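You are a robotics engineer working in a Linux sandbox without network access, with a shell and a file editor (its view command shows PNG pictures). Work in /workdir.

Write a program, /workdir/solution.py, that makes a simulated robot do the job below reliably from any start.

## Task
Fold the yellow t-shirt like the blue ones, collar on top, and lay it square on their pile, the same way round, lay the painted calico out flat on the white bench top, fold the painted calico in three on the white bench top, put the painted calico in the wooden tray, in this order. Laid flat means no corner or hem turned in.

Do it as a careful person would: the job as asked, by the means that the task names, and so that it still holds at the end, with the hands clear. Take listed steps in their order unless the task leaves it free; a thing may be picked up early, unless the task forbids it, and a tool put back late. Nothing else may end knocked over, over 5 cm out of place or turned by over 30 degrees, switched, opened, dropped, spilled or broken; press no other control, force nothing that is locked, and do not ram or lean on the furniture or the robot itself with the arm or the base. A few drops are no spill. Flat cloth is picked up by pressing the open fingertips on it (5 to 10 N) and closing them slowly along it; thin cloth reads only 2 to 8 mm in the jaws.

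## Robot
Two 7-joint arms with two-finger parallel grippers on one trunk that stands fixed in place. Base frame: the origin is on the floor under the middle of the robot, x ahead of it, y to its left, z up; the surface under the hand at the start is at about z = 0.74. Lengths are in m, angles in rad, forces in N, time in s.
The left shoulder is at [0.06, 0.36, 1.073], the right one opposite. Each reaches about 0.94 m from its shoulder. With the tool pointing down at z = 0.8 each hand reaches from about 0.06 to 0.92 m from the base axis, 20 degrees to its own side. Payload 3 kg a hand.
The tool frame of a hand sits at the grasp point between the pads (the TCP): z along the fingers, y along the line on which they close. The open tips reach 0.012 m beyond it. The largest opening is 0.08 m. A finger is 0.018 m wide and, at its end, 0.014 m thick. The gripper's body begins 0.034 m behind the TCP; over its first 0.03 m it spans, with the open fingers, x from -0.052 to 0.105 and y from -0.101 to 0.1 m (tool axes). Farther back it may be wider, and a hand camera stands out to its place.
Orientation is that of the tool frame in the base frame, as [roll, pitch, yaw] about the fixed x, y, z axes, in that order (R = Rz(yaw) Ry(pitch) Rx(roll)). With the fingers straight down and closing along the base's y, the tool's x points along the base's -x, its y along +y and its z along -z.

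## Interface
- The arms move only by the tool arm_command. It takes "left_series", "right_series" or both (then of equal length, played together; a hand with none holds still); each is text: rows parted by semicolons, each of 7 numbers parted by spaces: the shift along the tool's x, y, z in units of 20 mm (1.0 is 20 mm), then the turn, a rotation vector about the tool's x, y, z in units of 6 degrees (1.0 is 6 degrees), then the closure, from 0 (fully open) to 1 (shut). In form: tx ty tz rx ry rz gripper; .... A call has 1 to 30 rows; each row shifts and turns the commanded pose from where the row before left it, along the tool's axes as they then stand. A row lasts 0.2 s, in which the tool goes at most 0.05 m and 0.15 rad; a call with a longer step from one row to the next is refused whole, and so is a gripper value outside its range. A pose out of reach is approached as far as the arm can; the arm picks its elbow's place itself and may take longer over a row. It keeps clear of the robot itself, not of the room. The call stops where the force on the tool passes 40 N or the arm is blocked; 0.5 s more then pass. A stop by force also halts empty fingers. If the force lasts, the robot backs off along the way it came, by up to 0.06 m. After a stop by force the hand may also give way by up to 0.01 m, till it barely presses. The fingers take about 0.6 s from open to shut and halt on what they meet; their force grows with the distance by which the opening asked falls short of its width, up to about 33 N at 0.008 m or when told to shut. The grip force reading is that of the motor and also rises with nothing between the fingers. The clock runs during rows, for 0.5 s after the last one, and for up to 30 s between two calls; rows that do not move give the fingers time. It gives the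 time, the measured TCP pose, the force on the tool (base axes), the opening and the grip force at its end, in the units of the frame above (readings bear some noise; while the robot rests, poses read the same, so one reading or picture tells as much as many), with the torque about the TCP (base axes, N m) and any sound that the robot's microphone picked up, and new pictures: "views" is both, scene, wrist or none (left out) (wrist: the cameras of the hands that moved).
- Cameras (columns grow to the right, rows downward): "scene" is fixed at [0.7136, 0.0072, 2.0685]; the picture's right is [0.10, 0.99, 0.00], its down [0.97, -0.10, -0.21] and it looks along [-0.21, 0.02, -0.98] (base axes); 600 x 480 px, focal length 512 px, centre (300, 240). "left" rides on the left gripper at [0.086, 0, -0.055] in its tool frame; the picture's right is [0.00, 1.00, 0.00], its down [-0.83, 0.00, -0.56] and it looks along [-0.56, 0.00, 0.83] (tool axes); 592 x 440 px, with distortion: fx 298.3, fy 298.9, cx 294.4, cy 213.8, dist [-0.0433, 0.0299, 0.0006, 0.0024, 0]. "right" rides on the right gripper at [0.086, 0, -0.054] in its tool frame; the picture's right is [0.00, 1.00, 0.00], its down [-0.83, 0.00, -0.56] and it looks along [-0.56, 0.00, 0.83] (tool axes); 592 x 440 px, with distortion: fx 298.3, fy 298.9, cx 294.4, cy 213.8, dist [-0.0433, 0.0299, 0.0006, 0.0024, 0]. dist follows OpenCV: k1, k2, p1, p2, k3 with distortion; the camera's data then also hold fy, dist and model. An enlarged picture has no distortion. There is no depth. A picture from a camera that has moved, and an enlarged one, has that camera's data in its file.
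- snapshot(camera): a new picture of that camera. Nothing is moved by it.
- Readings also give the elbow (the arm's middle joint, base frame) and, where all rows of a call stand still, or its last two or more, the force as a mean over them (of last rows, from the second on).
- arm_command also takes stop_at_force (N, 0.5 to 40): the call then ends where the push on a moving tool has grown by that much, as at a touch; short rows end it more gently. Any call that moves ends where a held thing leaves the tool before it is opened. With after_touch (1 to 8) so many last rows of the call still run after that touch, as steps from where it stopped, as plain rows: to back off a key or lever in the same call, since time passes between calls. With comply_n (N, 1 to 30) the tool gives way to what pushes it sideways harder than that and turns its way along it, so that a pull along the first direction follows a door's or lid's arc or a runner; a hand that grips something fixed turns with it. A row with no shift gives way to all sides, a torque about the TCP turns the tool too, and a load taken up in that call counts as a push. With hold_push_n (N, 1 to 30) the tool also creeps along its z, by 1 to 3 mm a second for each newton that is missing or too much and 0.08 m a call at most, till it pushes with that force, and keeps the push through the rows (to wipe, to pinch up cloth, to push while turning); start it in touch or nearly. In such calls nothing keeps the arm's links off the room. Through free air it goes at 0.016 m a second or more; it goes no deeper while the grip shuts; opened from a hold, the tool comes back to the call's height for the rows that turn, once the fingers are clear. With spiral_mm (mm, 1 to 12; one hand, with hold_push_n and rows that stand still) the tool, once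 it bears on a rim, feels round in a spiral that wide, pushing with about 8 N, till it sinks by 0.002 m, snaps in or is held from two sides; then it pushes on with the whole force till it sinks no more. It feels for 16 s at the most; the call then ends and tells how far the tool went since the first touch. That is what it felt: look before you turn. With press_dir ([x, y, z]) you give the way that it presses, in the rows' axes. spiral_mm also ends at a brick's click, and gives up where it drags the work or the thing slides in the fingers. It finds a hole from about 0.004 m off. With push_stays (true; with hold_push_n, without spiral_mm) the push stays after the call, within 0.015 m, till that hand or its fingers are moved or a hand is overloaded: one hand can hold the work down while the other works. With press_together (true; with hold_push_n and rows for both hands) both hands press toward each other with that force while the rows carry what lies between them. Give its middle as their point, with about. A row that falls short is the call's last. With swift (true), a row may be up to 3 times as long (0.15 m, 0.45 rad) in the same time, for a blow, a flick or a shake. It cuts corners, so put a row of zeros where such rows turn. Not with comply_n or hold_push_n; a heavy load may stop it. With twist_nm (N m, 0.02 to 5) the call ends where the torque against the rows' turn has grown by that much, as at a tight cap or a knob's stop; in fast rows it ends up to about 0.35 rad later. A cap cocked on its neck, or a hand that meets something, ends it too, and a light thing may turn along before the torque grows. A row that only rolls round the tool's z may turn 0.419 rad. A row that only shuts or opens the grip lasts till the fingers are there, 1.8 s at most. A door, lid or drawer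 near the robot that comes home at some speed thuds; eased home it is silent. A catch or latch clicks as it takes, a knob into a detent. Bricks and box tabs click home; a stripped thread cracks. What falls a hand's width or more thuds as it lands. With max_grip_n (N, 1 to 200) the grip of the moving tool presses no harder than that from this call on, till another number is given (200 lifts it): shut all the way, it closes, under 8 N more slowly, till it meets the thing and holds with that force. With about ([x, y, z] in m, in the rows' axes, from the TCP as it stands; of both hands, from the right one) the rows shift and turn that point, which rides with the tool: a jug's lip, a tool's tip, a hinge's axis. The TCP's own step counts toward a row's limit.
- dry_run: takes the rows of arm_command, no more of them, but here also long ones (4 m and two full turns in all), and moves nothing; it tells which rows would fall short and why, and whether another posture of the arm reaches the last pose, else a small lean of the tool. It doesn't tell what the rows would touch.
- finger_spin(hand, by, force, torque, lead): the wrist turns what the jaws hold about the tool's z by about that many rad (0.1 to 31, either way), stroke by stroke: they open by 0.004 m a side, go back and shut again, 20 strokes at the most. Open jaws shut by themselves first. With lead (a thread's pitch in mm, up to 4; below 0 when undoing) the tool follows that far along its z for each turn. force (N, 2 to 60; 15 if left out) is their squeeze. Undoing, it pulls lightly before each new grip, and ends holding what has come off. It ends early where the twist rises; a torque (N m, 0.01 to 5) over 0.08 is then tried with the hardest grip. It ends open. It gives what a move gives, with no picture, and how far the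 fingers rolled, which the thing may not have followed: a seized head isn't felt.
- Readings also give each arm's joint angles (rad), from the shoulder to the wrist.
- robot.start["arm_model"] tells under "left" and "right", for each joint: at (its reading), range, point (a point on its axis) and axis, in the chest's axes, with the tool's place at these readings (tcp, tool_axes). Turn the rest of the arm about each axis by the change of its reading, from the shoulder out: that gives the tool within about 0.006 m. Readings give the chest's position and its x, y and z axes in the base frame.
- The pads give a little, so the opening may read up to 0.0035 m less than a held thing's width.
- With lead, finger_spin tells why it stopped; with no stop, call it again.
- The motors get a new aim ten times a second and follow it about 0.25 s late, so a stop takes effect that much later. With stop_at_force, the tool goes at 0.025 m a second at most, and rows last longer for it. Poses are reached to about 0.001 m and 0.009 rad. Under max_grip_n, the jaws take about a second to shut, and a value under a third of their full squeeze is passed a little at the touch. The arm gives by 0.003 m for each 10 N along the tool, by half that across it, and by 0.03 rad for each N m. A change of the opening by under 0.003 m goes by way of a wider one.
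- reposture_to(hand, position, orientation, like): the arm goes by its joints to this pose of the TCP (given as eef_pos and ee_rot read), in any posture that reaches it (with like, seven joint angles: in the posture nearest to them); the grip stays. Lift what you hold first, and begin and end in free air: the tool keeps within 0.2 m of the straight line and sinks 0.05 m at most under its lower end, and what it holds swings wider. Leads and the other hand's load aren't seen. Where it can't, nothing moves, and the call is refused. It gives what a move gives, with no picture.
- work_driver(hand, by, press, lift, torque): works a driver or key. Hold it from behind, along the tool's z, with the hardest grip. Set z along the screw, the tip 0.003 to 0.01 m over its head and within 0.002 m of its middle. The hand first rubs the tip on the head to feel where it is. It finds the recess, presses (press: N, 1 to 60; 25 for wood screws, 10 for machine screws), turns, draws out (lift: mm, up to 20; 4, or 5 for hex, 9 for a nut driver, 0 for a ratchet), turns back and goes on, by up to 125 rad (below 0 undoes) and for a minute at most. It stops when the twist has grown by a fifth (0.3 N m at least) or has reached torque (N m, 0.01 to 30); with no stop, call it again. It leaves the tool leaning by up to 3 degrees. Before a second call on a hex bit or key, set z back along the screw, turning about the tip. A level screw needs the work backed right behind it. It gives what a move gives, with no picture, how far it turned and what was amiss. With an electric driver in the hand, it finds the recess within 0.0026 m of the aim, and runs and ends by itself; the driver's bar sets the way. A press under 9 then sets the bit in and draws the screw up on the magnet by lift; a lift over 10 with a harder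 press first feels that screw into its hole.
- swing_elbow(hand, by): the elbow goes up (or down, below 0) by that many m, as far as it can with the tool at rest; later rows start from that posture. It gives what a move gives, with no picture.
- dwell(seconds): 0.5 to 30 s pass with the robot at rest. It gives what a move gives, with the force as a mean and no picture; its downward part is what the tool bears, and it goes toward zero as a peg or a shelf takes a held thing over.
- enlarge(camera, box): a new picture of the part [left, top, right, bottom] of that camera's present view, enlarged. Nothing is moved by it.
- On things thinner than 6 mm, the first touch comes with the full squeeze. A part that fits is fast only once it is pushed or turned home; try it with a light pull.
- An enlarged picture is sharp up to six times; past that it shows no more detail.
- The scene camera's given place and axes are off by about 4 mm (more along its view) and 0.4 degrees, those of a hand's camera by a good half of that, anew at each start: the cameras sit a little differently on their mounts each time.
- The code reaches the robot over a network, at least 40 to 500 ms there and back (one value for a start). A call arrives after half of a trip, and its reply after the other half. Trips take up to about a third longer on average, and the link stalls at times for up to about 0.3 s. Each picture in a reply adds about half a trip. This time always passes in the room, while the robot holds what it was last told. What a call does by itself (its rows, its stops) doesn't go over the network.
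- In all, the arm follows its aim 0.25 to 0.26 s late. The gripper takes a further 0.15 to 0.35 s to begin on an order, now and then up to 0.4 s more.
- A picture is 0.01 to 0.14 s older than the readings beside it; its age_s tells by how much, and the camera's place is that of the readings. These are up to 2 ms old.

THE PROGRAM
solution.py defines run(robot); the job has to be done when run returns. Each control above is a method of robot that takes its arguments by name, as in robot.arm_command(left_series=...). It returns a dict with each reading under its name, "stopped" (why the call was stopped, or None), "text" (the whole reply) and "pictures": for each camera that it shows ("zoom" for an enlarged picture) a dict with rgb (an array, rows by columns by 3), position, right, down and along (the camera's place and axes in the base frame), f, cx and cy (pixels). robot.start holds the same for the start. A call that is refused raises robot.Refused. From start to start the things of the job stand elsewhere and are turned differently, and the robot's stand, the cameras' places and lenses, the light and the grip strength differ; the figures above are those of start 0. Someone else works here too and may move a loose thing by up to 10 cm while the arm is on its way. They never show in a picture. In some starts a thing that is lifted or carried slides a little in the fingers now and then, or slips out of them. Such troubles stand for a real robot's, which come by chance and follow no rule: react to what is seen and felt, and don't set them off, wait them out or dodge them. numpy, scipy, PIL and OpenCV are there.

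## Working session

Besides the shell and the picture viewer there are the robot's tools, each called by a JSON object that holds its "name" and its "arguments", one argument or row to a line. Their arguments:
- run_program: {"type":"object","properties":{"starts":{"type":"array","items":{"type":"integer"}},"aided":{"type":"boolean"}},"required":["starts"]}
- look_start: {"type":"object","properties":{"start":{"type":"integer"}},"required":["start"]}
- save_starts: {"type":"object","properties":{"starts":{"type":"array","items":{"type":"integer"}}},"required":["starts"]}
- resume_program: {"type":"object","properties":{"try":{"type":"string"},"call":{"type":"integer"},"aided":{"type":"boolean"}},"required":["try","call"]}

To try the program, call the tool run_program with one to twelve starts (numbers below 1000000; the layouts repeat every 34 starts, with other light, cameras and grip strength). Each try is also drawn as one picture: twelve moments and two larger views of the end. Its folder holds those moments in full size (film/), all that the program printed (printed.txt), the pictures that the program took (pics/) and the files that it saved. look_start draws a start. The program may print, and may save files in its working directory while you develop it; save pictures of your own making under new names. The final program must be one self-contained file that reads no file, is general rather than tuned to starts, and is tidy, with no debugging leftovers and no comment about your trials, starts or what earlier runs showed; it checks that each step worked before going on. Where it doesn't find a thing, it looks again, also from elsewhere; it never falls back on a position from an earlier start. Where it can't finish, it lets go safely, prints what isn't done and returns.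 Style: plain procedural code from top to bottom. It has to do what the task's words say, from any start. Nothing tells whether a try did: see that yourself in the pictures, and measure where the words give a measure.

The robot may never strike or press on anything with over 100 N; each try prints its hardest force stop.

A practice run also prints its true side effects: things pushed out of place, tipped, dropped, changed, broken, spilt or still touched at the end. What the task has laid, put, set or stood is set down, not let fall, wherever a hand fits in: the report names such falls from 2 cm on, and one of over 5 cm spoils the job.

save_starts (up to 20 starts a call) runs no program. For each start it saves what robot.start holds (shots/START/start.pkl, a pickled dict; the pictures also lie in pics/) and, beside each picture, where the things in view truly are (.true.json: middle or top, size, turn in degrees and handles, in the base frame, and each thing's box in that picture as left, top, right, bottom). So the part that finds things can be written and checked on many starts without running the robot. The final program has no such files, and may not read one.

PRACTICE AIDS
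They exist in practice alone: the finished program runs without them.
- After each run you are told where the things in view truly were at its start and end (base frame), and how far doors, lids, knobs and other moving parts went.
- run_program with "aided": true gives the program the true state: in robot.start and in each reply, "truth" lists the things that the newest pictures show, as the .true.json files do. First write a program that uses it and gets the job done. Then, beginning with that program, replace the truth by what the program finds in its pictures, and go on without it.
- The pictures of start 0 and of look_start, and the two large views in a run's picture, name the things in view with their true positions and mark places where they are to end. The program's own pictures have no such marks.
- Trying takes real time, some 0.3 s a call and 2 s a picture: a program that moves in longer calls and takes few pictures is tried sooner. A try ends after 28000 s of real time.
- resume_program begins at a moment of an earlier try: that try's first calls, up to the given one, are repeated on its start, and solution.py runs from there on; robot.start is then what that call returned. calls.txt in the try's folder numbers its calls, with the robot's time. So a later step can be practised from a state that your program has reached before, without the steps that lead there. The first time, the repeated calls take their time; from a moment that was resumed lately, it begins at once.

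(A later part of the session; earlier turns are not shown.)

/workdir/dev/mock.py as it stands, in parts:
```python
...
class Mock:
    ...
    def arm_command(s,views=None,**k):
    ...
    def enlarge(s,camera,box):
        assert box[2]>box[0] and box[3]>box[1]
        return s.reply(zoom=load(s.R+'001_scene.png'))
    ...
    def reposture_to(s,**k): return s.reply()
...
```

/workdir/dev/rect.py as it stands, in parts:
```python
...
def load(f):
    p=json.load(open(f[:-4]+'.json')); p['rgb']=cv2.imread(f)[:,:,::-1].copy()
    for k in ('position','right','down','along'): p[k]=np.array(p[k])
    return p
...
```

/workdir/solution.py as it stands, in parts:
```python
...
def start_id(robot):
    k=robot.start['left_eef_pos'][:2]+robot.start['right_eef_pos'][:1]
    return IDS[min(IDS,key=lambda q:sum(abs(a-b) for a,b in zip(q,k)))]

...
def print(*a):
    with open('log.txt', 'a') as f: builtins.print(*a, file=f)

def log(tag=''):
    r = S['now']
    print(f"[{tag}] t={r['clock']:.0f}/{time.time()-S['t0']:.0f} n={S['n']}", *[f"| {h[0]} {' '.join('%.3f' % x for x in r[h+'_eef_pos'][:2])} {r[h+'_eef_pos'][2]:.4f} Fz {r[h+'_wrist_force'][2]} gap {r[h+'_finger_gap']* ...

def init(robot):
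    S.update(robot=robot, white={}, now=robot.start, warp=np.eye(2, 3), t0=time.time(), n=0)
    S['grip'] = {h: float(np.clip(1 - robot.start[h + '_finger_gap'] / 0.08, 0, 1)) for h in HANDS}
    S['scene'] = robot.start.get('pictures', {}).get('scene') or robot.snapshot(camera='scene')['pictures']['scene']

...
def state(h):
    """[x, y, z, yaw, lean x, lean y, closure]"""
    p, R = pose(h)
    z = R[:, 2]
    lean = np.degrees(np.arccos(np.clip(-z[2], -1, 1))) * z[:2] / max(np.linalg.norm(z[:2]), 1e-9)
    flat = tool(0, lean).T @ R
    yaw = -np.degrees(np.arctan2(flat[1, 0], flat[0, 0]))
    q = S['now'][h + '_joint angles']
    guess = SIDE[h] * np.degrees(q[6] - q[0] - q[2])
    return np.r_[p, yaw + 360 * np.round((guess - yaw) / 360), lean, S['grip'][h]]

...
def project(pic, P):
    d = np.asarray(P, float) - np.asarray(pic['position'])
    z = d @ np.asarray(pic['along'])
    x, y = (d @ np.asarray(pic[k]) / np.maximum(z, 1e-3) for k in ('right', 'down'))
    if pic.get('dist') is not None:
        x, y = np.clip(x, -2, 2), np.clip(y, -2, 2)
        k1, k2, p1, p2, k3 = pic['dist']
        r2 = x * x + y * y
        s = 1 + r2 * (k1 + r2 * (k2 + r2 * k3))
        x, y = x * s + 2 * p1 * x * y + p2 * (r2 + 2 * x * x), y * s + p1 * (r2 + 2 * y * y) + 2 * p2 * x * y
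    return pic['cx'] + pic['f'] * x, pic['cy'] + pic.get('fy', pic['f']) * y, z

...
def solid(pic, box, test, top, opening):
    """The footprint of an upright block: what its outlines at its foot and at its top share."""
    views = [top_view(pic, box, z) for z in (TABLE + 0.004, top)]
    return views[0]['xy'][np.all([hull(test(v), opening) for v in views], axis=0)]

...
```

View /tmp/c.png

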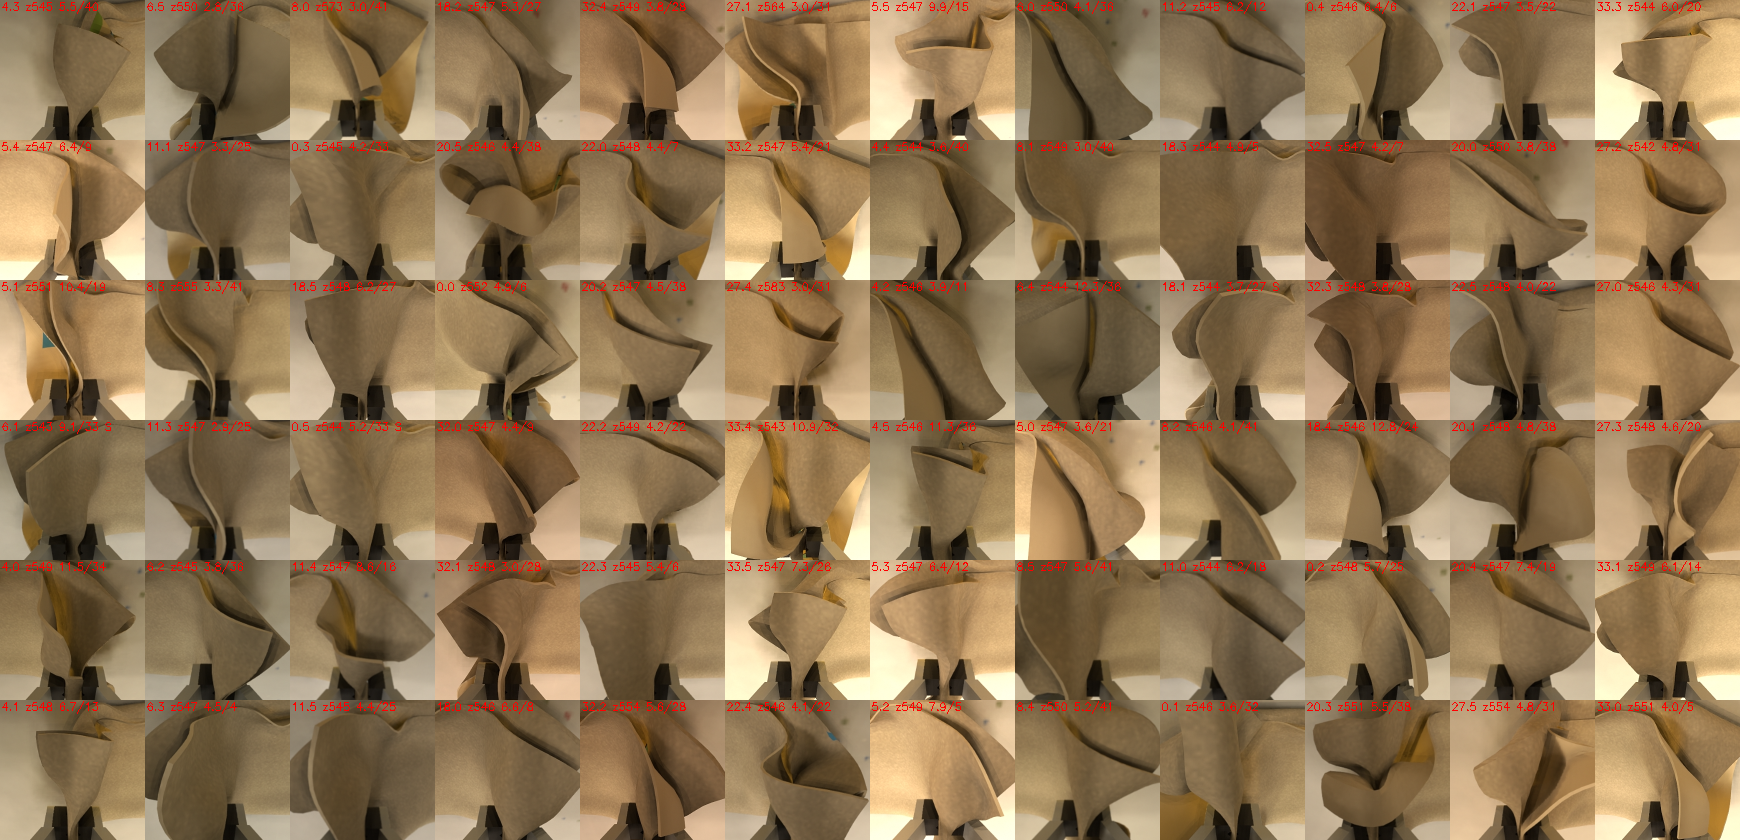

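View /tmp/b.png

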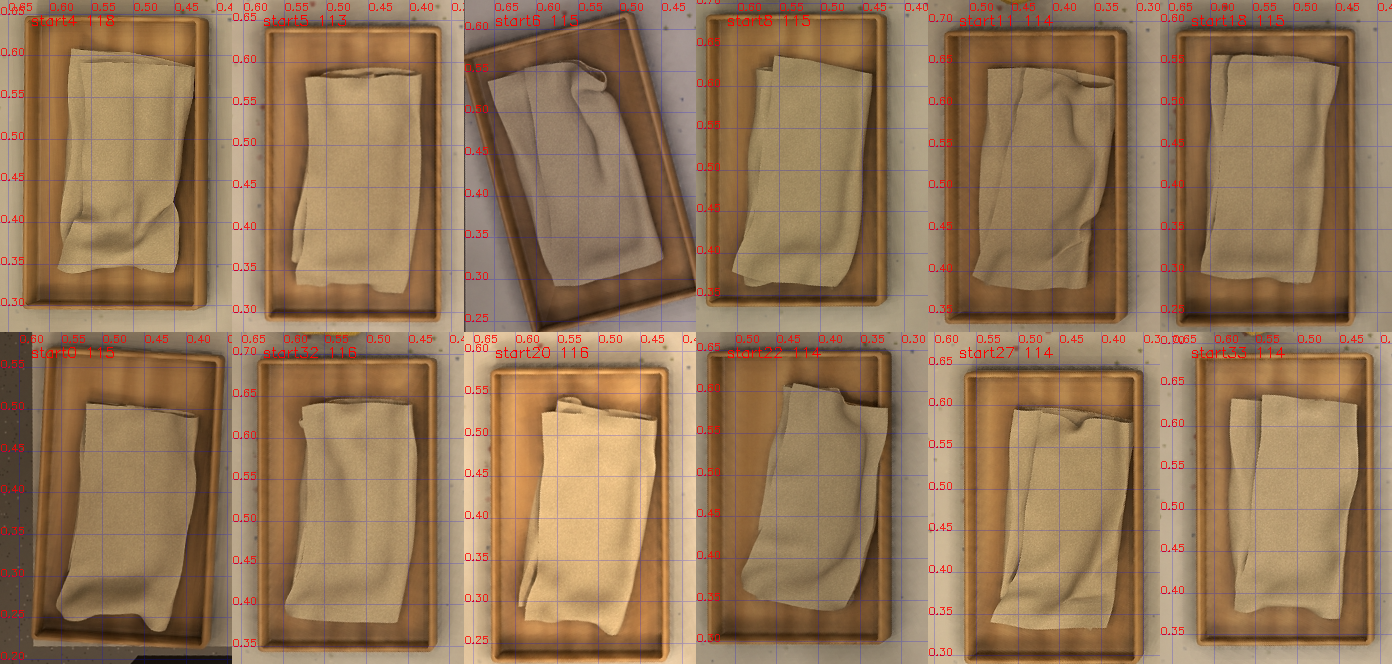

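```bash
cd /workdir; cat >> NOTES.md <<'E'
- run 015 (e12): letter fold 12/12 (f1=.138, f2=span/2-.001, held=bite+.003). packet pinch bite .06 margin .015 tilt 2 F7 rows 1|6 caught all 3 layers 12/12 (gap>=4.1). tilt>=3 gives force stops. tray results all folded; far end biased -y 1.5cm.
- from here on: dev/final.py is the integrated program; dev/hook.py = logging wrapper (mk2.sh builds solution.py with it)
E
cat > dev/final.py <<'E'
"""Folds the yellow t-shirt onto the blue pile, then spreads the calico, folds it in three and lays it in the tray.

Every step is look, act, look again. A hand's state is [x, y, z, yaw, lean x, lean y, closure] in m and degrees.
A thing is a dict with its outline's points, its middle, its axes u and v, and its length and width along them.
"""
import cv2
import numpy as np
from scipy.ndimage import distance_transform_edt, map_coordinates
from scipy.optimize import least_squares
from scipy.spatial.transform import Rotation

TABLE = 0.74
TOUCH = TABLE + 0.0145                  # the TCP's height with the fingertips on cloth
PILE_TOP = TABLE + 0.042
BENCH = (0.17, 1.0, -0.72, 0.84)        # the area that is searched: x from, to, y from, to
CALICO = (0.417, 0.267)                 # its size when flat

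HANDS = ('left', 'right')
SIDE = {'left': 1, 'right': -1}
SHOULDER = {h: np.array([0.06, 0.36 * SIDE[h]]) for h in HANDS}
READY = {h: np.array([0.45, 0.30 * SIDE[h], 0.95]) for h in HANDS}
PARK = {h: np.array([0.35, 0.56 * SIDE[h], 1.25]) for h in HANDS}
REACH = 0.79                            # from a shoulder, with the fingers straight down
NEAREST = 0.312                         # the least x at which both hands work side by side
IN_LINE = 0.233                         # the least distance between two hands, one behind the other
X, Y = np.eye(2)

# Pinches across an edge: the inner finger stands `bite` inside it, the outer one `margin` outside.
SHIRT_EDGE = {'bite': 0.028, 'margin': 0.010, 'rows': 2}
CALICO_EDGE = {'bite': 0.040, 'margin': 0.010, 'rows': 8}
ALL_LAYERS = {'bite': 0.060, 'margin': 0.015, 'rows': 4, 'tilt': 2}

S = {}                                  # the robot, its last reply, the cameras' corrections, the pile and the tray


# ---------------------------------------------------------------------------------------------- plane geometry

def unit(degrees):
    return np.array([np.cos(np.radians(degrees)), np.sin(np.radians(degrees))])


def angle(e):
    return np.degrees(np.arctan2(e[1], e[0]))


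def perp(e):
    return np.array([-e[1], e[0]])


def turned(p, degrees):
    return p[0] * unit(degrees) + p[1] * perp(unit(degrees))


def farthest(points, direction):
    return points[np.argmax(points @ direction)]


def reach(hand, p):
    return np.linalg.norm(np.asarray(p)[:2] - SHOULDER[hand])


def box_of(points, u):
    """Fits a rectangle to the sides of an area given by its points, starting from the axis u."""
    for _ in range(3):
        axis = u
        uv = np.c_[points @ axis, points @ perp(axis)]
        sides, slopes, weights = [], [], []
        for k in (0, 1):
            across, along = uv[:, k], uv[:, 1 - k]
            first, last = np.percentile(along, [0.5, 99.5])
            cuts = {t: across[np.abs(along - t) < 0.002] for t in first + np.linspace(0.15, 0.85, 21) * (last - first)}
            t = np.array([t for t in cuts if len(cuts[t])])
            i, j = np.triu_indices(len(t), 3)
            for pick in (np.min, np.max):
                side = np.array([pick(cuts[x]) for x in t])
                wobble = np.std(side - np.polyval(np.polyfit(t, side, 1), t))
                sides.append(np.median(side))
                slopes.append(np.median((side[j] - side[i]) / (t[j] - t[i])) * (1 if k else -1))
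                weights.append((np.ptp(t) / (0.001 + wobble)) ** 2)
        u = unit(angle(axis) + np.degrees(np.average(slopes, weights=weights)))
    u0, u1, v0, v1 = sides
    return {'points': points, 'mid': (u0 + u1) / 2 * axis + (v0 + v1) / 2 * perp(axis), 'u': axis, 'v': perp(axis),
            'length': u1 - u0, 'width': v1 - v0}


def long_axis(points, near):
    _, (a, b), turn = cv2.minAreaRect(points.astype('f4'))
    axis = unit(turn + (90 if b > a else 0))
    return axis if axis @ near >= 0 else -axis


def inside(xy, thing, margin):
    d = xy - thing['mid']
    return (np.abs(d @ thing['u']) < thing['length'] / 2 + margin) & (np.abs(d @ thing['v']) < thing['width'] / 2 + margin)


def corner(thing, along_u, along_v):
    return farthest(thing['points'], along_u * thing['u'] + along_v * thing['v'])


def area(points):
    return len(points) * 1e-6


def is_rectangle(thing, length, width, slack):
    """Whether the thing has about that size, with nothing sticking out of it."""
    return (abs(thing['length'] - length) < slack and abs(thing['width'] - width) < slack
            and inside(thing['points'], thing, slack).all())


# ---------------------------------------------------------------------------------------------- moving the arms

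def tool(yaw, lean):
    """The tool's axes: fingers down and closing along y, turned by yaw, their tips then swung toward lean."""
    swing = Rotation.from_rotvec(np.radians([lean[1], -lean[0], 0.0]))
    return (swing * Rotation.from_euler('z', yaw, degrees=True)).as_matrix() @ np.diag([-1.0, 1.0, -1.0])


def yaw_along(direction, near):
    """The yaw next to `near` at which the fingers close along that direction."""
    yaw = angle(direction) - 90
    return yaw + 180 * np.round((near - yaw) / 180)


def closure(opening):
    return float(np.clip(1 - opening / 0.08, 0, 1))


def spot(p, z, yaw=0.0, grip=1.0, lean=(0, 0)):
    return np.r_[p[0], p[1], z, yaw, lean, grip]


def shifted(s, shift, rise=0.0):
    return s + np.r_[shift, rise, 0, 0, 0, 0]


def state(hand):
    axes = Rotation.from_euler('xyz', S['now'][hand + '_ee_rot']).as_matrix()
    z = axes[:, 2]
    lean = np.degrees(np.arccos(np.clip(-z[2], -1, 1))) * z[:2] / max(np.linalg.norm(z[:2]), 1e-9)
    yaw = -angle((tool(0, lean).T @ axes)[:2, 0])
    q = S['now'][hand + '_joint angles']
    wound = SIDE[hand] * np.degrees(q[6] - q[0] - q[2])
    return np.r_[S['now'][hand + '_eef_pos'], yaw + 360 * np.round((wound - yaw) / 360), lean, S['grip'][hand]]


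def gap(hand):
    return S['now'][hand + '_finger_gap']


def holds(hand):
    return S['grip'][hand] > 0.99 and gap(hand) > 0.0008


def series(states):
    axes = [tool(s[3], s[4:6]) for s in states]
    rows = [np.r_[a.T @ (t - s)[:3] / 0.02, np.degrees(Rotation.from_matrix(a.T @ b).as_rotvec()) / 6, t[6]]
            for s, t, a, b in zip(states, states[1:], axes, axes[1:])]
    return '; '.join(' '.join(f'{x:.4f}' for x in row) for row in rows)


def send(paths, **options):
    """Plays one state a row, splitting rows that are too long. Tells whether the hands got to the end."""
    full = {h: np.vstack([state(h), paths[h]]) for h in paths}
    steps = [np.diff(a, axis=0) for a in full.values()]
    need = np.max([np.maximum(np.linalg.norm(d[:, :3], axis=1) / 0.047, np.linalg.norm(d[:, 3:6], axis=1) / 8)
                   for d in steps], axis=0)
    parts = np.maximum(np.ceil(need), 1)
    t = np.concatenate([[0]] + [i + np.arange(1, n + 1) / n for i, n in enumerate(parts)])
    full = {h: np.column_stack([np.interp(t, np.arange(len(a)), column) for column in a.T]) for h, a in full.items()}
    for i in range(0, len(t) - 1, 30):
        piece = {h: a[i:i + 31] for h, a in full.items()}
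        S['now'] = S['robot'].arm_command(**{h + '_series': series(a) for h, a in piece.items()}, **options)
        S['grip'].update({h: a[-1, 6] for h, a in piece.items()})
        short = max(np.linalg.norm((state(h) - a[-1])[:3]) for h, a in piece.items())
        if S['now']['stopped'] or short > 0.015:
            return False
    return True


def plan(at, ways, step=0.045, settle=0):
    """Rows from the states `at` through the waypoints; each way bends round the arm's own shoulder."""
    paths = {h: [] for h in ways}
    for goals in zip(*ways.values()):
        goals = dict(zip(ways, goals))
        n = int(np.ceil(max(max(np.linalg.norm((goals[h] - at[h])[:3]) / step,
                                np.linalg.norm((goals[h] - at[h])[3:6]) / 7.5, 0.1) for h in ways)))
        for h in ways:
            rows = np.linspace(at[h], goals[h], n + 1)[1:]
            least = np.minimum(0.34, np.linspace(reach(h, at[h]), reach(h, goals[h]), n + 1)[1:, None])
            out = rows[:, :2] - SHOULDER[h]
            rows[:, :2] = SHOULDER[h] + out * np.maximum(1, least / np.linalg.norm(out, axis=1, keepdims=True))
            paths[h] += list(rows)
        at = goals
    return {h: np.array(rows + [rows[-1]] * settle) for h, rows in paths.items()}


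def move(ways, step=0.045, settle=0, **options):
    return send(plan({h: state(h) for h in ways}, ways, step, settle), **options)


def above(states):
    """The states raised clear of the bench, in easy reach, with two close hands drawn apart."""
    out = {h: np.r_[s[:2], max(s[2], 0.88), s[3:]] for h, s in states.items()}
    if len(out) == 2:
        d = (out['left'] - out['right'])[:2]
        for h in out:
            out[h][:2] += SIDE[h] * max(0, 0.33 / np.linalg.norm(d) - 1) / 2 * d
    for h, s in out.items():
        s[:2] = SHOULDER[h] + (s[:2] - SHOULDER[h]) * np.clip(reach(h, s), 0.32, 0.78) / reach(h, s)
    return out


def approach(goals):
    over = above(goals)
    first = {h: np.r_[READY[h], s[3] * 0.7, 0, 0, s[6]] if state(h)[2] > 1.12 else over[h] for h, s in goals.items()}
    return move({h: [first[h], over[h], goals[h]] for h in goals}, settle=2)


def park():
    """Takes the hands out of the scene camera's view: together, else one by one, else by the joints."""
    for hands in (HANDS, ['right'], ['left'], ['right']):
        busy = {h: state(h) for h in hands if np.linalg.norm(state(h)[:3] - PARK[h]) > 0.03}
        if busy:
            over = above(busy)
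            move({h: [np.r_[s[:2], max(s[2], 0.82), s[3:]], over[h], np.r_[READY[h], s[3] * 0.7, 0, 0, s[6]],
                      np.r_[PARK[h], 0, 0, 0, s[6]]] for h, s in busy.items()})
    for h in HANDS:
        if np.linalg.norm(state(h)[:3] - PARK[h]) > 0.03:
            S['now'] = S['robot'].reposture_to(hand=h, position=PARK[h].tolist(), orientation=[np.pi, 0, np.pi])


# ---------------------------------------------------------------------------------------------- seeing

def project(pic, points):
    d = np.asarray(points, float) - np.asarray(pic['position'])
    depth = d @ np.asarray(pic['along'])
    x, y = (d @ np.asarray(pic[k]) / np.maximum(depth, 1e-3) for k in ('right', 'down'))
    if pic['camera'] in HANDS:
        k1, k2, p1, p2, k3 = pic['dist']
        x, y = np.clip(x, -2, 2), np.clip(y, -2, 2)
        r2 = x * x + y * y
        s = 1 + r2 * (k1 + r2 * (k2 + r2 * k3))
        x, y = x * s + 2 * p1 * x * y + p2 * (r2 + 2 * x * x), y * s + p1 * (r2 + 2 * y * y) + 2 * p2 * x * y
    return pic['cx'] + pic['f'] * x, pic['cy'] + pic.get('fy', pic['f']) * y, depth


def snapshot(camera):
    return dict(S['robot'].snapshot(camera=camera)['pictures'][camera], camera=camera)


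def enlarged(scene, box):
    u, v, _ = project(scene, [[x, y, TABLE] for x in box[:2] for y in box[2:]])
    height, width = scene['rgb'].shape[:2]
    part = [int(max(0, u.min())), int(max(0, v.min())), int(min(width, u.max())), int(min(height, v.max()))]
    return dict(S['robot'].enlarge(camera='scene', box=part)['pictures']['zoom'], camera='scene')


def hand_survey():
    """The bench as the hand cameras see it from its two ends and from nearer the middle."""
    pics = []
    for y in (0.72, 0.42, 0.16):
        move({h: [spot((0.55, y * SIDE[h]), 1.15, -90 * SIDE[h], 0)] for h in HANDS}, settle=2)
        pics += [snapshot(h) for h in HANDS]
    return pics


def sample(pic, xy, z):
    """The colours at the places xy at height z: red, warm and light are log ratios against the white bench."""
    on_hand = pic['camera'] in HANDS
    seen_at = xy if on_hand else xy @ S['warp'][:, :2].T + S['warp'][:, 2]
    u, v, depth = project(pic, np.dstack([seen_at, np.full(xy.shape[:2], z)]))
    height, width = pic['rgb'].shape[:2]
    above_fingers = 0.62 * height if on_hand else height - 1
    ok = (depth > 0.02) & (u > 1) & (u < width - 1) & (v > 1) & (v < above_fingers)
    rgb = cv2.remap(np.ascontiguousarray(pic['rgb']), (u - 0.5).astype('f4'), (v - 0.5).astype('f4'),
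                    cv2.INTER_LINEAR, borderMode=cv2.BORDER_REPLICATE)
    r, g, b = np.log(cv2.GaussianBlur(rgb.astype('f4'), (0, 0), 1.0) + 6).transpose(2, 0, 1)
    red, warm = r - g - S['white'][pic['camera']][0], g - b - S['white'][pic['camera']][1]
    plain = ok & (np.abs(warm) < 0.06) & (np.abs(red) < 0.1)
    level = np.percentile(g[plain], 75) if plain.sum() > 20 else np.median(g)
    return {'xy': xy, 'ok': ok, 'red': red, 'warm': warm, 'light': g - level, 'depth': np.where(ok, depth, 9)}


def top_view(pics, box, z=TABLE + 0.002):
    """The box seen from straight above, a pixel to the mm, each place taken from the nearest camera that shows it."""
    xy = np.dstack(np.meshgrid(np.arange(box[0], box[1], 0.001), np.arange(box[2], box[3], 0.001), indexing='ij'))
    view = sample(pics[0], xy, z)
    for pic in pics[1:]:
        other = sample(pic, xy, z)
        nearer = other['depth'] < view['depth']
        for key in view:
            view[key][nearer] = other[key][nearer]
    return view


def is_yellow(view):
    return view['ok'] & (view['warm'] > 0.44) & (view['red'] > -0.01) & (view['red'] < 0.42 * view['warm'] - 0.023)


def is_blue(view):
    return view['ok'] & (view['red'] < -0.22) & (view['warm'] < -0.08)


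def is_wood(view):
    return view['ok'] & (view['warm'] > 0.22) & (view['red'] > np.maximum(0.13, 0.42 * view['warm'])) & (view['light'] > -1.6)


def is_coloured(view):
    return view['ok'] & ((np.abs(view['warm']) > 0.075) | (np.abs(view['red']) > 0.2)) & (view['light'] > -0.95)


def is_cream(view):
    return (view['warm'] > 0.09) & (view['warm'] < 0.26) & (view['light'] > -0.45) & (np.abs(view['red']) < 0.12)


def morph(mask, operation, size):
    return cv2.morphologyEx(mask.astype('u1'), operation, np.ones((size, size))) > 0


def blob(mask, opening, weight=None):
    """The largest part of a mask, or that with the most weight, its holes filled."""
    outlines = cv2.findContours(morph(mask, cv2.MORPH_OPEN, opening).astype('u1'), cv2.RETR_EXTERNAL, cv2.CHAIN_APPROX_NONE)[0]
    parts = [cv2.drawContours(np.zeros(mask.shape, 'u1'), [o], -1, 1, -1) > 0 for o in outlines if cv2.contourArea(o) > 1000]
    return max(parts, key=lambda part: (part if weight is None else weight[part]).sum(), default=np.zeros(mask.shape, bool))


def block_points(pics, box, test, top, opening):
    """The footprint of an upright block: what its outlines at its foot and at its top share."""
    shared = True
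    for z in (TABLE + 0.004, top):
        view = top_view(pics, box, z)
        part = blob(test(view), opening).astype('u1')
        if part.any():
            cv2.fillConvexPoly(part, cv2.convexHull(cv2.findNonZero(part)), 1)
        shared = shared & (part > 0)
    return view['xy'][shared]


def pile_points(pics, box):
    return block_points(pics, box, is_blue, PILE_TOP - 0.004, 7)


def tray_points(pics, box):
    return block_points(pics, box, is_wood, TABLE + 0.025, 9)


def shirt_points(pics, box, z=TABLE + 0.002):
    view = top_view(pics, box, z)
    return view['xy'][blob(is_yellow(view), 7)]


def laid_shirt_points(pics, box):
    return shirt_points(pics, box, PILE_TOP + 0.008)


def calico_points(pics, box):
    view = top_view(pics, box)
    shirt = blob(is_yellow(view), 7)
    mask = is_coloured(view) & ~inside(view['xy'], S['pile'], 0.02) & ~inside(view['xy'], S['tray'], 0.008)
    if shirt.sum() > 15000:
        mask &= ~morph(shirt, cv2.MORPH_DILATE, 13)
    mask = morph(morph(mask, cv2.MORPH_OPEN, 3), cv2.MORPH_CLOSE, 5)
    return view['xy'][blob(blob(mask, 1, is_cream(view)), 9)]


def stowed_calico_points(pics, box):
    view = top_view(pics, box, TABLE + 0.012)
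    mask = is_coloured(view) & ~is_wood(view) & inside(view['xy'], S['tray'], 0.06)
    return view['xy'][blob(mask, 15, inside(view['xy'], S['tray'], 0))]


def look(points_of, name, least=0.02):
    """The points that a thing covers: from the scene camera, at a second go, else from the hand cameras."""
    park()
    for _ in range(2):
        scene = snapshot('scene')
        points = points_of([scene], BENCH)
        if area(points) > least:
            (x0, y0), (x1, y1) = points.min(0) - 0.07, points.max(0) + 0.07
            closer = points_of([enlarged(scene, (x0, x1, y0, y1))], (x0, x1, y0, y1))
            return closer if area(closer) > 0.8 * area(points) else points
    points = points_of(hand_survey(), BENCH)
    park()
    if area(points) < least:
        raise RuntimeError(f'{name} is nowhere to be seen')
    return points


def find_pile_and_tray():
    S['pile'] = box_of(look(pile_points, 'the blue pile', 0.03), X)
    points = look(tray_points, 'the tray', 0.06)
    S['tray'] = box_of(points, long_axis(points, X))


def follow(key, points_of):
    """Takes over the new place of the pile or the tray if a picture shows the whole of it somewhere else."""
    old, points = S[key], points_of([snapshot('scene')], BENCH)
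    if area(points) > 0.8 * area(old['points']):
        new = box_of(points, old['u'])
        same_size = max(abs(new[k] - old[k]) for k in ('length', 'width')) < 0.01
        if same_size and np.linalg.norm(new['mid'] - old['mid']) > 0.012:
            S[key] = new


def edge_shift(pic, p, normal, z, test):
    """How far beyond p the cloth's edge lies in a hand camera's picture; None if it doesn't show there."""
    out, side = np.arange(-0.042, 0.036, 0.001), np.arange(-0.009, 0.0095, 0.001)
    view = sample(pic, p + out[:, None, None] * normal + side[None, :, None] * perp(normal), z)
    cloth = test(view).mean(1)
    drop = [cloth[i - 12:i].mean() - cloth[i:i + 6].mean() for i in range(12, len(out) - 5)]
    best = int(np.argmax(drop))
    return out[best + 12] - 0.0005 if drop[best] > 0.6 and view['ok'].mean() > 0.9 else None


def calibrate_cameras():
    """Takes each camera's white from the bench, and fits the scene camera's view of the shirt to the hand cameras'."""
    box = (0.19, 0.88, -0.28, 0.56)
    move({h: [spot((0.45, 0.22 * SIDE[h]), 1.08, 0, 0)] for h in HANDS}, settle=2)
    hand_pics = [snapshot(h) for h in HANDS]
    park()
    scene = enlarged(snapshot('scene'), box)
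    for pic in hand_pics + [scene]:
        view = top_view([pic], (0.33, 0.85, -0.25, 0.45))
        plain = view['ok'] & (np.abs(view['warm']) < 0.12) & (np.abs(view['red']) < 0.15)
        if plain.sum() > 2000:
            plain &= view['light'] > np.percentile(view['light'][plain], 90) - 0.3
            S['white'][pic['camera']] += [np.median(view[k][plain]) for k in ('red', 'warm')]

    rim = []
    for view in (top_view([pic], box) for pic in hand_pics):
        shirt = blob(is_yellow(view), 7)
        seen = cv2.erode(view['ok'].astype('u1'), np.ones((9, 9)), borderValue=0) > 0
        rim += list(view['xy'][shirt & ~morph(shirt, cv2.MORPH_ERODE, 3) & seen][::3])
    view = top_view([scene], box)
    shirt = blob(is_yellow(view), 7)
    if len(rim) < 50 or not shirt.any():
        return
    rim, mid = np.array(rim), view['xy'][shirt].mean(0)
    distance = np.where(shirt, 1 - distance_transform_edt(shirt), distance_transform_edt(~shirt))

    def warp(p):
        linear = np.array([[1 + p[2], -p[3]], [p[3], 1 + p[2]]])
        return np.c_[linear, mid - linear @ mid + p[:2]]

    def misfit(p):
        pixels = (rim @ warp(p)[:, :2].T + warp(p)[:, 2] - [box[0], box[2]]) * 1000
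        d = map_coordinates(distance, pixels.T, order=1, mode='nearest') - p[4]
        return np.r_[np.sign(d) * np.sqrt(np.log1p((d / 3) ** 2) * 60 / len(d)), p[2] / 0.003, p[3] / 0.005, p[4]]

    fit = least_squares(misfit, np.zeros(5), x_scale=[0.001, 0.001, 0.003, 0.003, 1]).x
    if np.linalg.norm(fit[:2]) < 0.03:
        S['warp'] = warp(fit)


# ---------------------------------------------------------------------------------------------- handling cloth

def touch_down(goals, thick):
    """Lowers the hands to just above the cloth. Returns the still rows in which they then press, or None."""
    move({h: [s] for h, s in goals.items()}, step=0.02, stop_at_force=8)
    if any(np.linalg.norm((state(h) - s)[:3]) > 0.01 for h, s in goals.items()):
        return None
    return {h: [state(h)] * (7 + int(thick / 0.003)) for h in goals}


def press_along(at, places, thick, opening):
    """Presses the fingertips on the cloth (at: hand -> place, yaw) and takes them through places (hand -> the like)."""
    goals = {h: spot(p, TOUCH + thick + 0.002, yaw, closure(opening)) for h, (p, yaw) in at.items()}
    if approach({h: shifted(s, (0, 0), 0.04) for h, s in goals.items()}):
        rows = touch_down(goals, thick)
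        if rows:
            send({h: np.array(rows[h] + [np.r_[p, rows[h][0][2], yaw, rows[h][0][4:]] for p, yaw in places[h]])
                  for h in at}, hold_push_n=4)


def slide(at, pivot, legs, thick=0.004, opening=0.06):
    """Slides the cloth over the bench; each leg gives the pivot's shift and the turn, counted from the start."""
    marks = np.array([[0, 0, 0]] + [np.r_[shift, turn] for shift, turn in legs], float)
    radius = max(np.linalg.norm(p - pivot) for p, _ in at.values())
    steps = []
    for a, b in zip(marks, marks[1:]):
        way, turn = np.linalg.norm((b - a)[:2]), abs(b - a)[2]
        steps += list(np.linspace(a, b, 1 + int(np.ceil(max((way + radius * np.radians(turn)) / 0.018, turn / 7.5, 2))))[1:])
    places = {h: [(pivot + s[:2] + turned(p - pivot, s[2]), yaw + s[2]) for s in steps] for h, (p, yaw) in at.items()}
    press_along(at, places, thick, opening)


def let_go(ahead, opening=0.03, sweep=0.025):
    """Opens the fingers and brushes the part that they held down flat, toward `ahead`, before they rise."""
    stroke = ((0, 0.0005), (0, 0.001), (0, 0.0015), (0, 0.002), (0.33, 0.003), (0.66, 0.004), (1, 0.008),
              (1.2, 0.025), (1.2, 0.06))
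    send({h: np.array([shifted(np.r_[state(h)[:6], closure(opening)], d * sweep * part, rise) for part, rise in stroke])
          for h, d in ahead.items()})


def pinch(at, test, wary, bite, margin, rows, tilt=0, thick=0.0):
    """Pinches the cloth across its edge (at: hand -> point on the edge, outward normal, yaw to keep near).

    The hand cameras correct the points. If they show the edge gone, a wary pinch is given up for a new look.
    """
    opening = bite + margin
    goals = {h: spot(p + n * (margin - opening / 2), TOUCH + thick + 0.003, yaw_along(n, yaw), closure(opening), -tilt * n)
             for h, (p, n, yaw) in at.items()}
    if not approach({h: shifted(s, (0, 0), 0.047) for h, s in goals.items()}):
        return False
    shifts = {h: edge_shift(snapshot(h), p, n, TABLE + 0.002 + thick / 3, test) for h, (p, n, _) in at.items()}
    seen = [abs(d) for d in shifts.values() if d is not None]
    if wary and (not seen or max(seen) > 0.018):
        return False
    still = touch_down({h: shifted(s, (shifts[h] or 0) * at[h][1]) for h, s in goals.items()}, thick)
    if not still:
        return False
    shut = {h: np.r_[still[h][0][:6], 1] for h in at}
    if not send({h: np.vstack([still[h], np.linspace(still[h][0], shut[h], rows + 1)[1:]]) for h in at}, hold_push_n=7):
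        send({h: np.array([state(h)] * 2) for h in at})
    if all(holds(h) for h in at):
        return True
    let_go({h: n for h, (_, n, _) in at.items()}, sweep=0.015)
    return False


def carry(legs):
    """Plays legs of rows with cloth in the fingers and tells whether it got there.

    Where a hand loses it or is stopped, a last leg that is well along is finished; else the cloth is taken back.
    """
    trail = {h: [shifted(state(h), (0, 0), 0.003)] for h in legs[0]}
    for leg in legs:
        if send(leg) and all(holds(h) for h in leg):
            trail = {h: trail[h] + list(leg[h]) for h in leg}
            continue
        off = sum(np.linalg.norm((leg[h] - state(h))[:, :3], axis=1) for h in leg)
        row = int(np.argmin(off))
        if leg is legs[-1] and row > 0.55 * len(off):
            send({h: leg[h][row:] for h in leg})
            return True
        send({h: np.array(trail[h] + list(leg[h][:row]))[::-1] for h in leg})
        return False
    return True


def fold_over(at, normal, flaps, land, sweep=0.025, rows=14):
    """Turns pinched edges over a crease that lies `flaps` (hand -> distance) behind the fingers, and lets go."""
    arcs, ahead = {}, {}
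    for h, (_, n, _) in at.items():
        s = state(h)
        ahead[h] = n - 2 * (n @ normal) * normal
        turn = yaw_along(ahead[h], s[3]) - s[3]
        arcs[h] = np.array([spot(s[:2] - normal * flaps[h] * (1 - np.cos(t)),
                                 s[2] + 0.002 + (TOUCH + land - s[2]) * t / np.pi + 0.58 * flaps[h] * np.sin(t),
                                 s[3] + turn * (1 - np.cos(t)) / 2) for t in np.linspace(0, np.pi, rows + 1)[1:]])
    if carry([arcs]):
        let_go(ahead, sweep=sweep)
    else:
        let_go({h: n for h, (_, n, _) in at.items()}, sweep=sweep)


def peel(hands, normal, length):
    """Rows that lift a pinched end till cloth of that length hangs free."""
    return {h: np.array([spot(state(h)[:2] - normal * 0.7 * length * t, state(h)[2] + (length + 0.06) * t, state(h)[3])
                         for t in np.linspace(0, 1, 13)[1:]]) for h in hands}


# ---------------------------------------------------------------------------------------------- the shirt

def look_at_shirt():
    """The shirt, with the axes and the size of its body's lower part and the middle of its hem."""
    points, u = look(shirt_points, 'the yellow shirt'), X
    for _ in range(4):
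        body = box_of(points[points @ u < (points @ u).min() + 0.22], u)
        u = body['u']
    return dict(body, points=points, hem=body['mid'] - body['length'] / 2 * u)


def hem_line():
    """The x at which the hem is both on the bench, like the pile, and near enough for the far end to be reached."""
    return max(NEAREST, S['pile']['mid'][0] - 0.135)


def sticking_out(shirt, side, crease):
    """Pinches for the hem corner and the sleeve on that side, if they lie beyond the crease."""
    u, out = shirt['u'], side * shirt['v']
    upper = shirt['points'][(shirt['points'] - shirt['hem']) @ u > 0.22]
    cuff = 0.85 * out - 0.53 * u
    at = {'right': (corner(shirt, -1, side) + 0.022 * u, out, 0),
          'left': (farthest(upper, out) - 0.022 * side * perp(-cuff), cuff, 0)}
    return {h: at[h] for h in at if at[h][0] @ out - crease > 0.04}


def fold_left_side(shirt, half, keep):
    """Folds the left side in to `keep` from the middle. The shirt is first slid to where the right hand gets at it."""
    for attempt in range(6):
        u, v = shirt['u'], shirt['v']
        hem = shirt['hem'] + (half - shirt['width'] / 2) * v
        crease = hem @ v + keep
        at = sticking_out(shirt, 1, crease)
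        if not at:
            return shirt
        push = (hem_line() - hem[0]) * X * (hem[0] < NEAREST - 0.02)
        beyond = reach('right', hem + 0.022 * u + half * v + push) - REACH
        if attempt < 3 and (push.any() or beyond > 0.005):
            turn = np.degrees((beyond + 0.005) / 0.35) if beyond > 0 else 0
            slide({'right': (hem + 0.1 * u, 0), 'left': (hem + 0.37 * u, 0)}, hem + 0.37 * u, [(push, turn)])
        elif pinch(at, is_yellow, attempt < 2, **SHIRT_EDGE):
            fold_over(at, v, {h: at[h][0] @ v - crease - SHIRT_EDGE['bite'] for h in at}, 0.0065)
        shirt = look_at_shirt()
    raise RuntimeError('its left side stays open')


def fold_right_side(shirt, sleeve, keep):
    """Draws the shirt away from the pile till its right sleeve lies free, then folds that side in."""
    for attempt in range(7):
        u, v = shirt['u'], shirt['v']
        hem = shirt['hem'] + (shirt['width'] / 2 - keep) * v
        crease = keep - hem @ v
        at = sticking_out(shirt, -1, crease)
        if not at:
            return
        covered = len(at) == 2 and (hem - farthest(shirt['points'], -v)) @ v < sleeve - 0.015
        if attempt == 0 or attempt < 3 and covered:
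            shift = (hem_line() - hem[0]) * X + (0.035 if attempt else 0.06) * Y
            slide({'right': (hem + 0.09 * u - 0.02 * v, 0), 'left': (hem + 0.37 * u - 0.06 * v, 0)}, hem, [(shift, -angle(u))])
        elif pinch(at, is_yellow, attempt < 2, **SHIRT_EDGE):
            fold_over(at, -v, {h: -at[h][0] @ v - crease - SHIRT_EDGE['bite'] for h in at}, 0.0065)
        shirt = look_at_shirt()
    raise RuntimeError('its right side stays open')


def end_pinches(cloth, end):
    """Pinches for both hands, back to back, at the near (-1) or far (1) end of the folded shirt."""
    n = end * cloth['u']
    return {h: (cloth['mid'] + n * cloth['length'] / 2 + SIDE[h] * 0.068 * cloth['v'], n, -90 * SIDE[h]) for h in HANDS}


def fold_hem_to_collar(lane):
    """Brings the strip into the lane and folds it in half. Returns the packet and the strip's length."""
    length = 0
    for attempt in range(7):
        strip = box_of(look(shirt_points, 'the yellow shirt'), X)
        mid, u = strip['mid'], strip['u']
        length = max(length, np.ptp(strip['points'] @ u))
        if strip['length'] < 0.65 * length:
            return strip, length
        shift = np.array([hem_line() + strip['length'] / 2, lane]) - mid
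        if attempt < 3 and (np.abs(shift).max() > 0.015 or abs(angle(u)) > 5):
            slide({h: (mid + SIDE[h] * 0.14 * u, 0) for h in HANDS}, mid, [(shift, -angle(u))], thick=0.006)
            continue
        at = end_pinches(strip, -1)
        if pinch(at, is_yellow, attempt < 2, thick=0.004, **SHIRT_EDGE):
            # The hem goes a little past the collar, as the pinch that lifts the packet draws it back.
            flap = length / 2 + 0.013 - SHIRT_EDGE['bite']
            fold_over(at, -u, {h: flap for h in at}, 0.016, rows=18)
    raise RuntimeError('its hem could not be folded up')


def look_at_packet(length):
    packet = box_of(look(shirt_points, 'the yellow shirt'), X)
    if not is_rectangle(packet, length / 2, S['pile']['width'], 0.045):
        raise RuntimeError('it has come out of its folds')
    return packet


def turn_packet(packet, length, lane):
    """Turns the packet half round, so that lifting it by its fold and draping it brings the collar on top, far end."""
    goal = np.array([0.48, lane])
    shift = goal - packet['mid']
    slide({'right': (packet['mid'], -45)}, packet['mid'], [(shift, 0), (shift, 184 - angle(packet['u']))], 0.012, 0.08)
    if abs(state('right')[3] - 139 + angle(packet['u'])) > 30:
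        raise RuntimeError('it could not be turned round')
    return look_at_packet(length)


def over_pile(hand, along, z):
    """The state of a hand that holds the shirt's fold over the pile; it leans where that helps its reach."""
    pile = S['pile']
    p = pile['mid'] + along * pile['u'] + SIDE[hand] * 0.068 * pile['v']
    if hand == 'left':
        lean = (0, -np.interp(reach(hand, pile['mid'] + 0.123 * pile['u']), [0.7, 0.88], [8, 25]))
    else:
        lean = (-np.interp(reach(hand, p), [0.19, 0.32], [30, 0]), 0)
    return spot(p, z, yaw_along(pile['u'], -90 * SIDE[hand]), 1, lean)


def drape_on_pile(packet):
    """Lifts the pinched packet and lays it on the pile, collar end first. Tells whether it got there."""
    follow('pile', pile_points)
    far, near, u = 0.130, -0.080, S['pile']['u']
    lean = -over_pile('right', near, 1)[4]
    low = PILE_TOP + 0.026 + np.interp(lean, [10, 30], [0, 0.008])
    lift = peel(HANDS, packet['u'], 0.21)
    across = plan({h: lift[h][-1] for h in HANDS}, {h: [over_pile(h, far, 1.02)] for h in HANDS}, 0.03, 4)
    down = {h: np.array([over_pile(h, far + (near - far) * t, low + 0.185 * (1 - t ** 1.25)) for t in np.linspace(0, 1, 18)])
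            for h in HANDS}
    if not carry([lift, across, down]):
        let_go({h: packet['u'] for h in HANDS})
        return False
    paths = {}
    for h in HANDS:
        s = np.r_[state(h)[:6], closure(0.035)]
        outward = 0.02 * lean * u * (h == 'right')
        paths[h] = np.array([s] * 4 + [shifted(s, outward * rise - u * min(0.018, 1.8 * rise), rise)
                                       for rise in (0.004, 0.008, 0.02, 0.05, 0.09)])
    send(paths)
    return True


def fold_and_stack_shirt():
    shirt = look_at_shirt()
    half, keep = shirt['width'] / 2, S['pile']['width'] / 2 - 0.003
    sleeve = (farthest(shirt['points'], shirt['v']) - shirt['hem']) @ shirt['v']
    shirt = fold_left_side(shirt, half, keep)
    fold_right_side(shirt, sleeve, keep)

    calico_end = look(calico_points, 'the calico')[:, 1].max()
    lane = min(max(0.04, S['pile']['mid'][1] + 0.26, calico_end + keep + 0.01), 0.12)
    packet, length = fold_hem_to_collar(lane)
    packet = turn_packet(packet, length, lane)

    for attempt in range(4):
        if pinch(end_pinches(packet, 1), is_yellow, attempt == 0, thick=0.012, **SHIRT_EDGE) and drape_on_pile(packet):
            break
        packet = look_at_packet(length)
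    else:
        raise RuntimeError('the folded shirt could not be lifted')
    laid, pile = box_of(look(laid_shirt_points, 'the yellow shirt'), S['pile']['u']), S['pile']
    square = np.linalg.norm(laid['mid'] - pile['mid']) < 0.04 and abs(angle(laid['u']) - angle(pile['u'])) < 15
    if not square or not is_rectangle(laid, length / 2, pile['width'], 0.05):
        raise RuntimeError("it doesn't lie square on the pile")


# ---------------------------------------------------------------------------------------------- the calico

def look_at_calico():
    """The calico; its axis u points to the left and v toward the robot."""
    return box_of(look(calico_points, 'the calico'), Y)


def free_span():
    """The y from and to which the bench is free between the pile and the tray."""
    return S['pile']['points'][:, 1].max(), S['tray']['points'][:, 1].min()


def work_place():
    """Where the flat calico's middle should lie: its right edge a hand's breadth from the pile, clear of the tray."""
    right, left = free_span()
    return np.array([hem_line() + 0.045 + CALICO[1] / 2, min(max(0.05, right + 0.105 + CALICO[0] / 2), left - 0.02 - CALICO[0] / 2)])


def is_flat(cloth):
    """Whether the calico has its full size and all four corners."""
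    diagonals = [np.linalg.norm(corner(cloth, 1, j) - corner(cloth, -1, -j)) for j in (1, -1)]
    return (cloth['length'] > CALICO[0] - 0.011 and cloth['width'] > CALICO[1] - 0.014
            and area(cloth['points']) > 0.93 * CALICO[0] * CALICO[1] and min(diagonals) > np.hypot(*CALICO) - 0.025)


def slide_calico(cloth, goal):
    """Slides the calico to the goal, round the pile. While the left hand can't reach it, the right one pulls it over."""
    mid, u, v = cloth['mid'], cloth['u'], cloth['v']
    thick = 0.0 if is_flat(cloth) else 0.008
    turn, shift = 90 - angle(u), goal - mid
    at = {h: (mid + SIDE[h] * 0.11 * u + 0.04 * v, -90 * SIDE[h]) for h in HANDS}
    if reach('left', at['left'][0]) > REACH or mid[1] < -0.17:
        p = mid + 0.38 * cloth['length'] * u + 0.04 * v
        farthest_y = SHOULDER['right'][1] + np.sqrt(max(REACH ** 2 - (p[0] - SHOULDER['right'][0]) ** 2, 0))
        slide({'right': (p, 0)}, p, [(min(shift[1], farthest_y - p[1]) * Y, turn)], thick)
    else:
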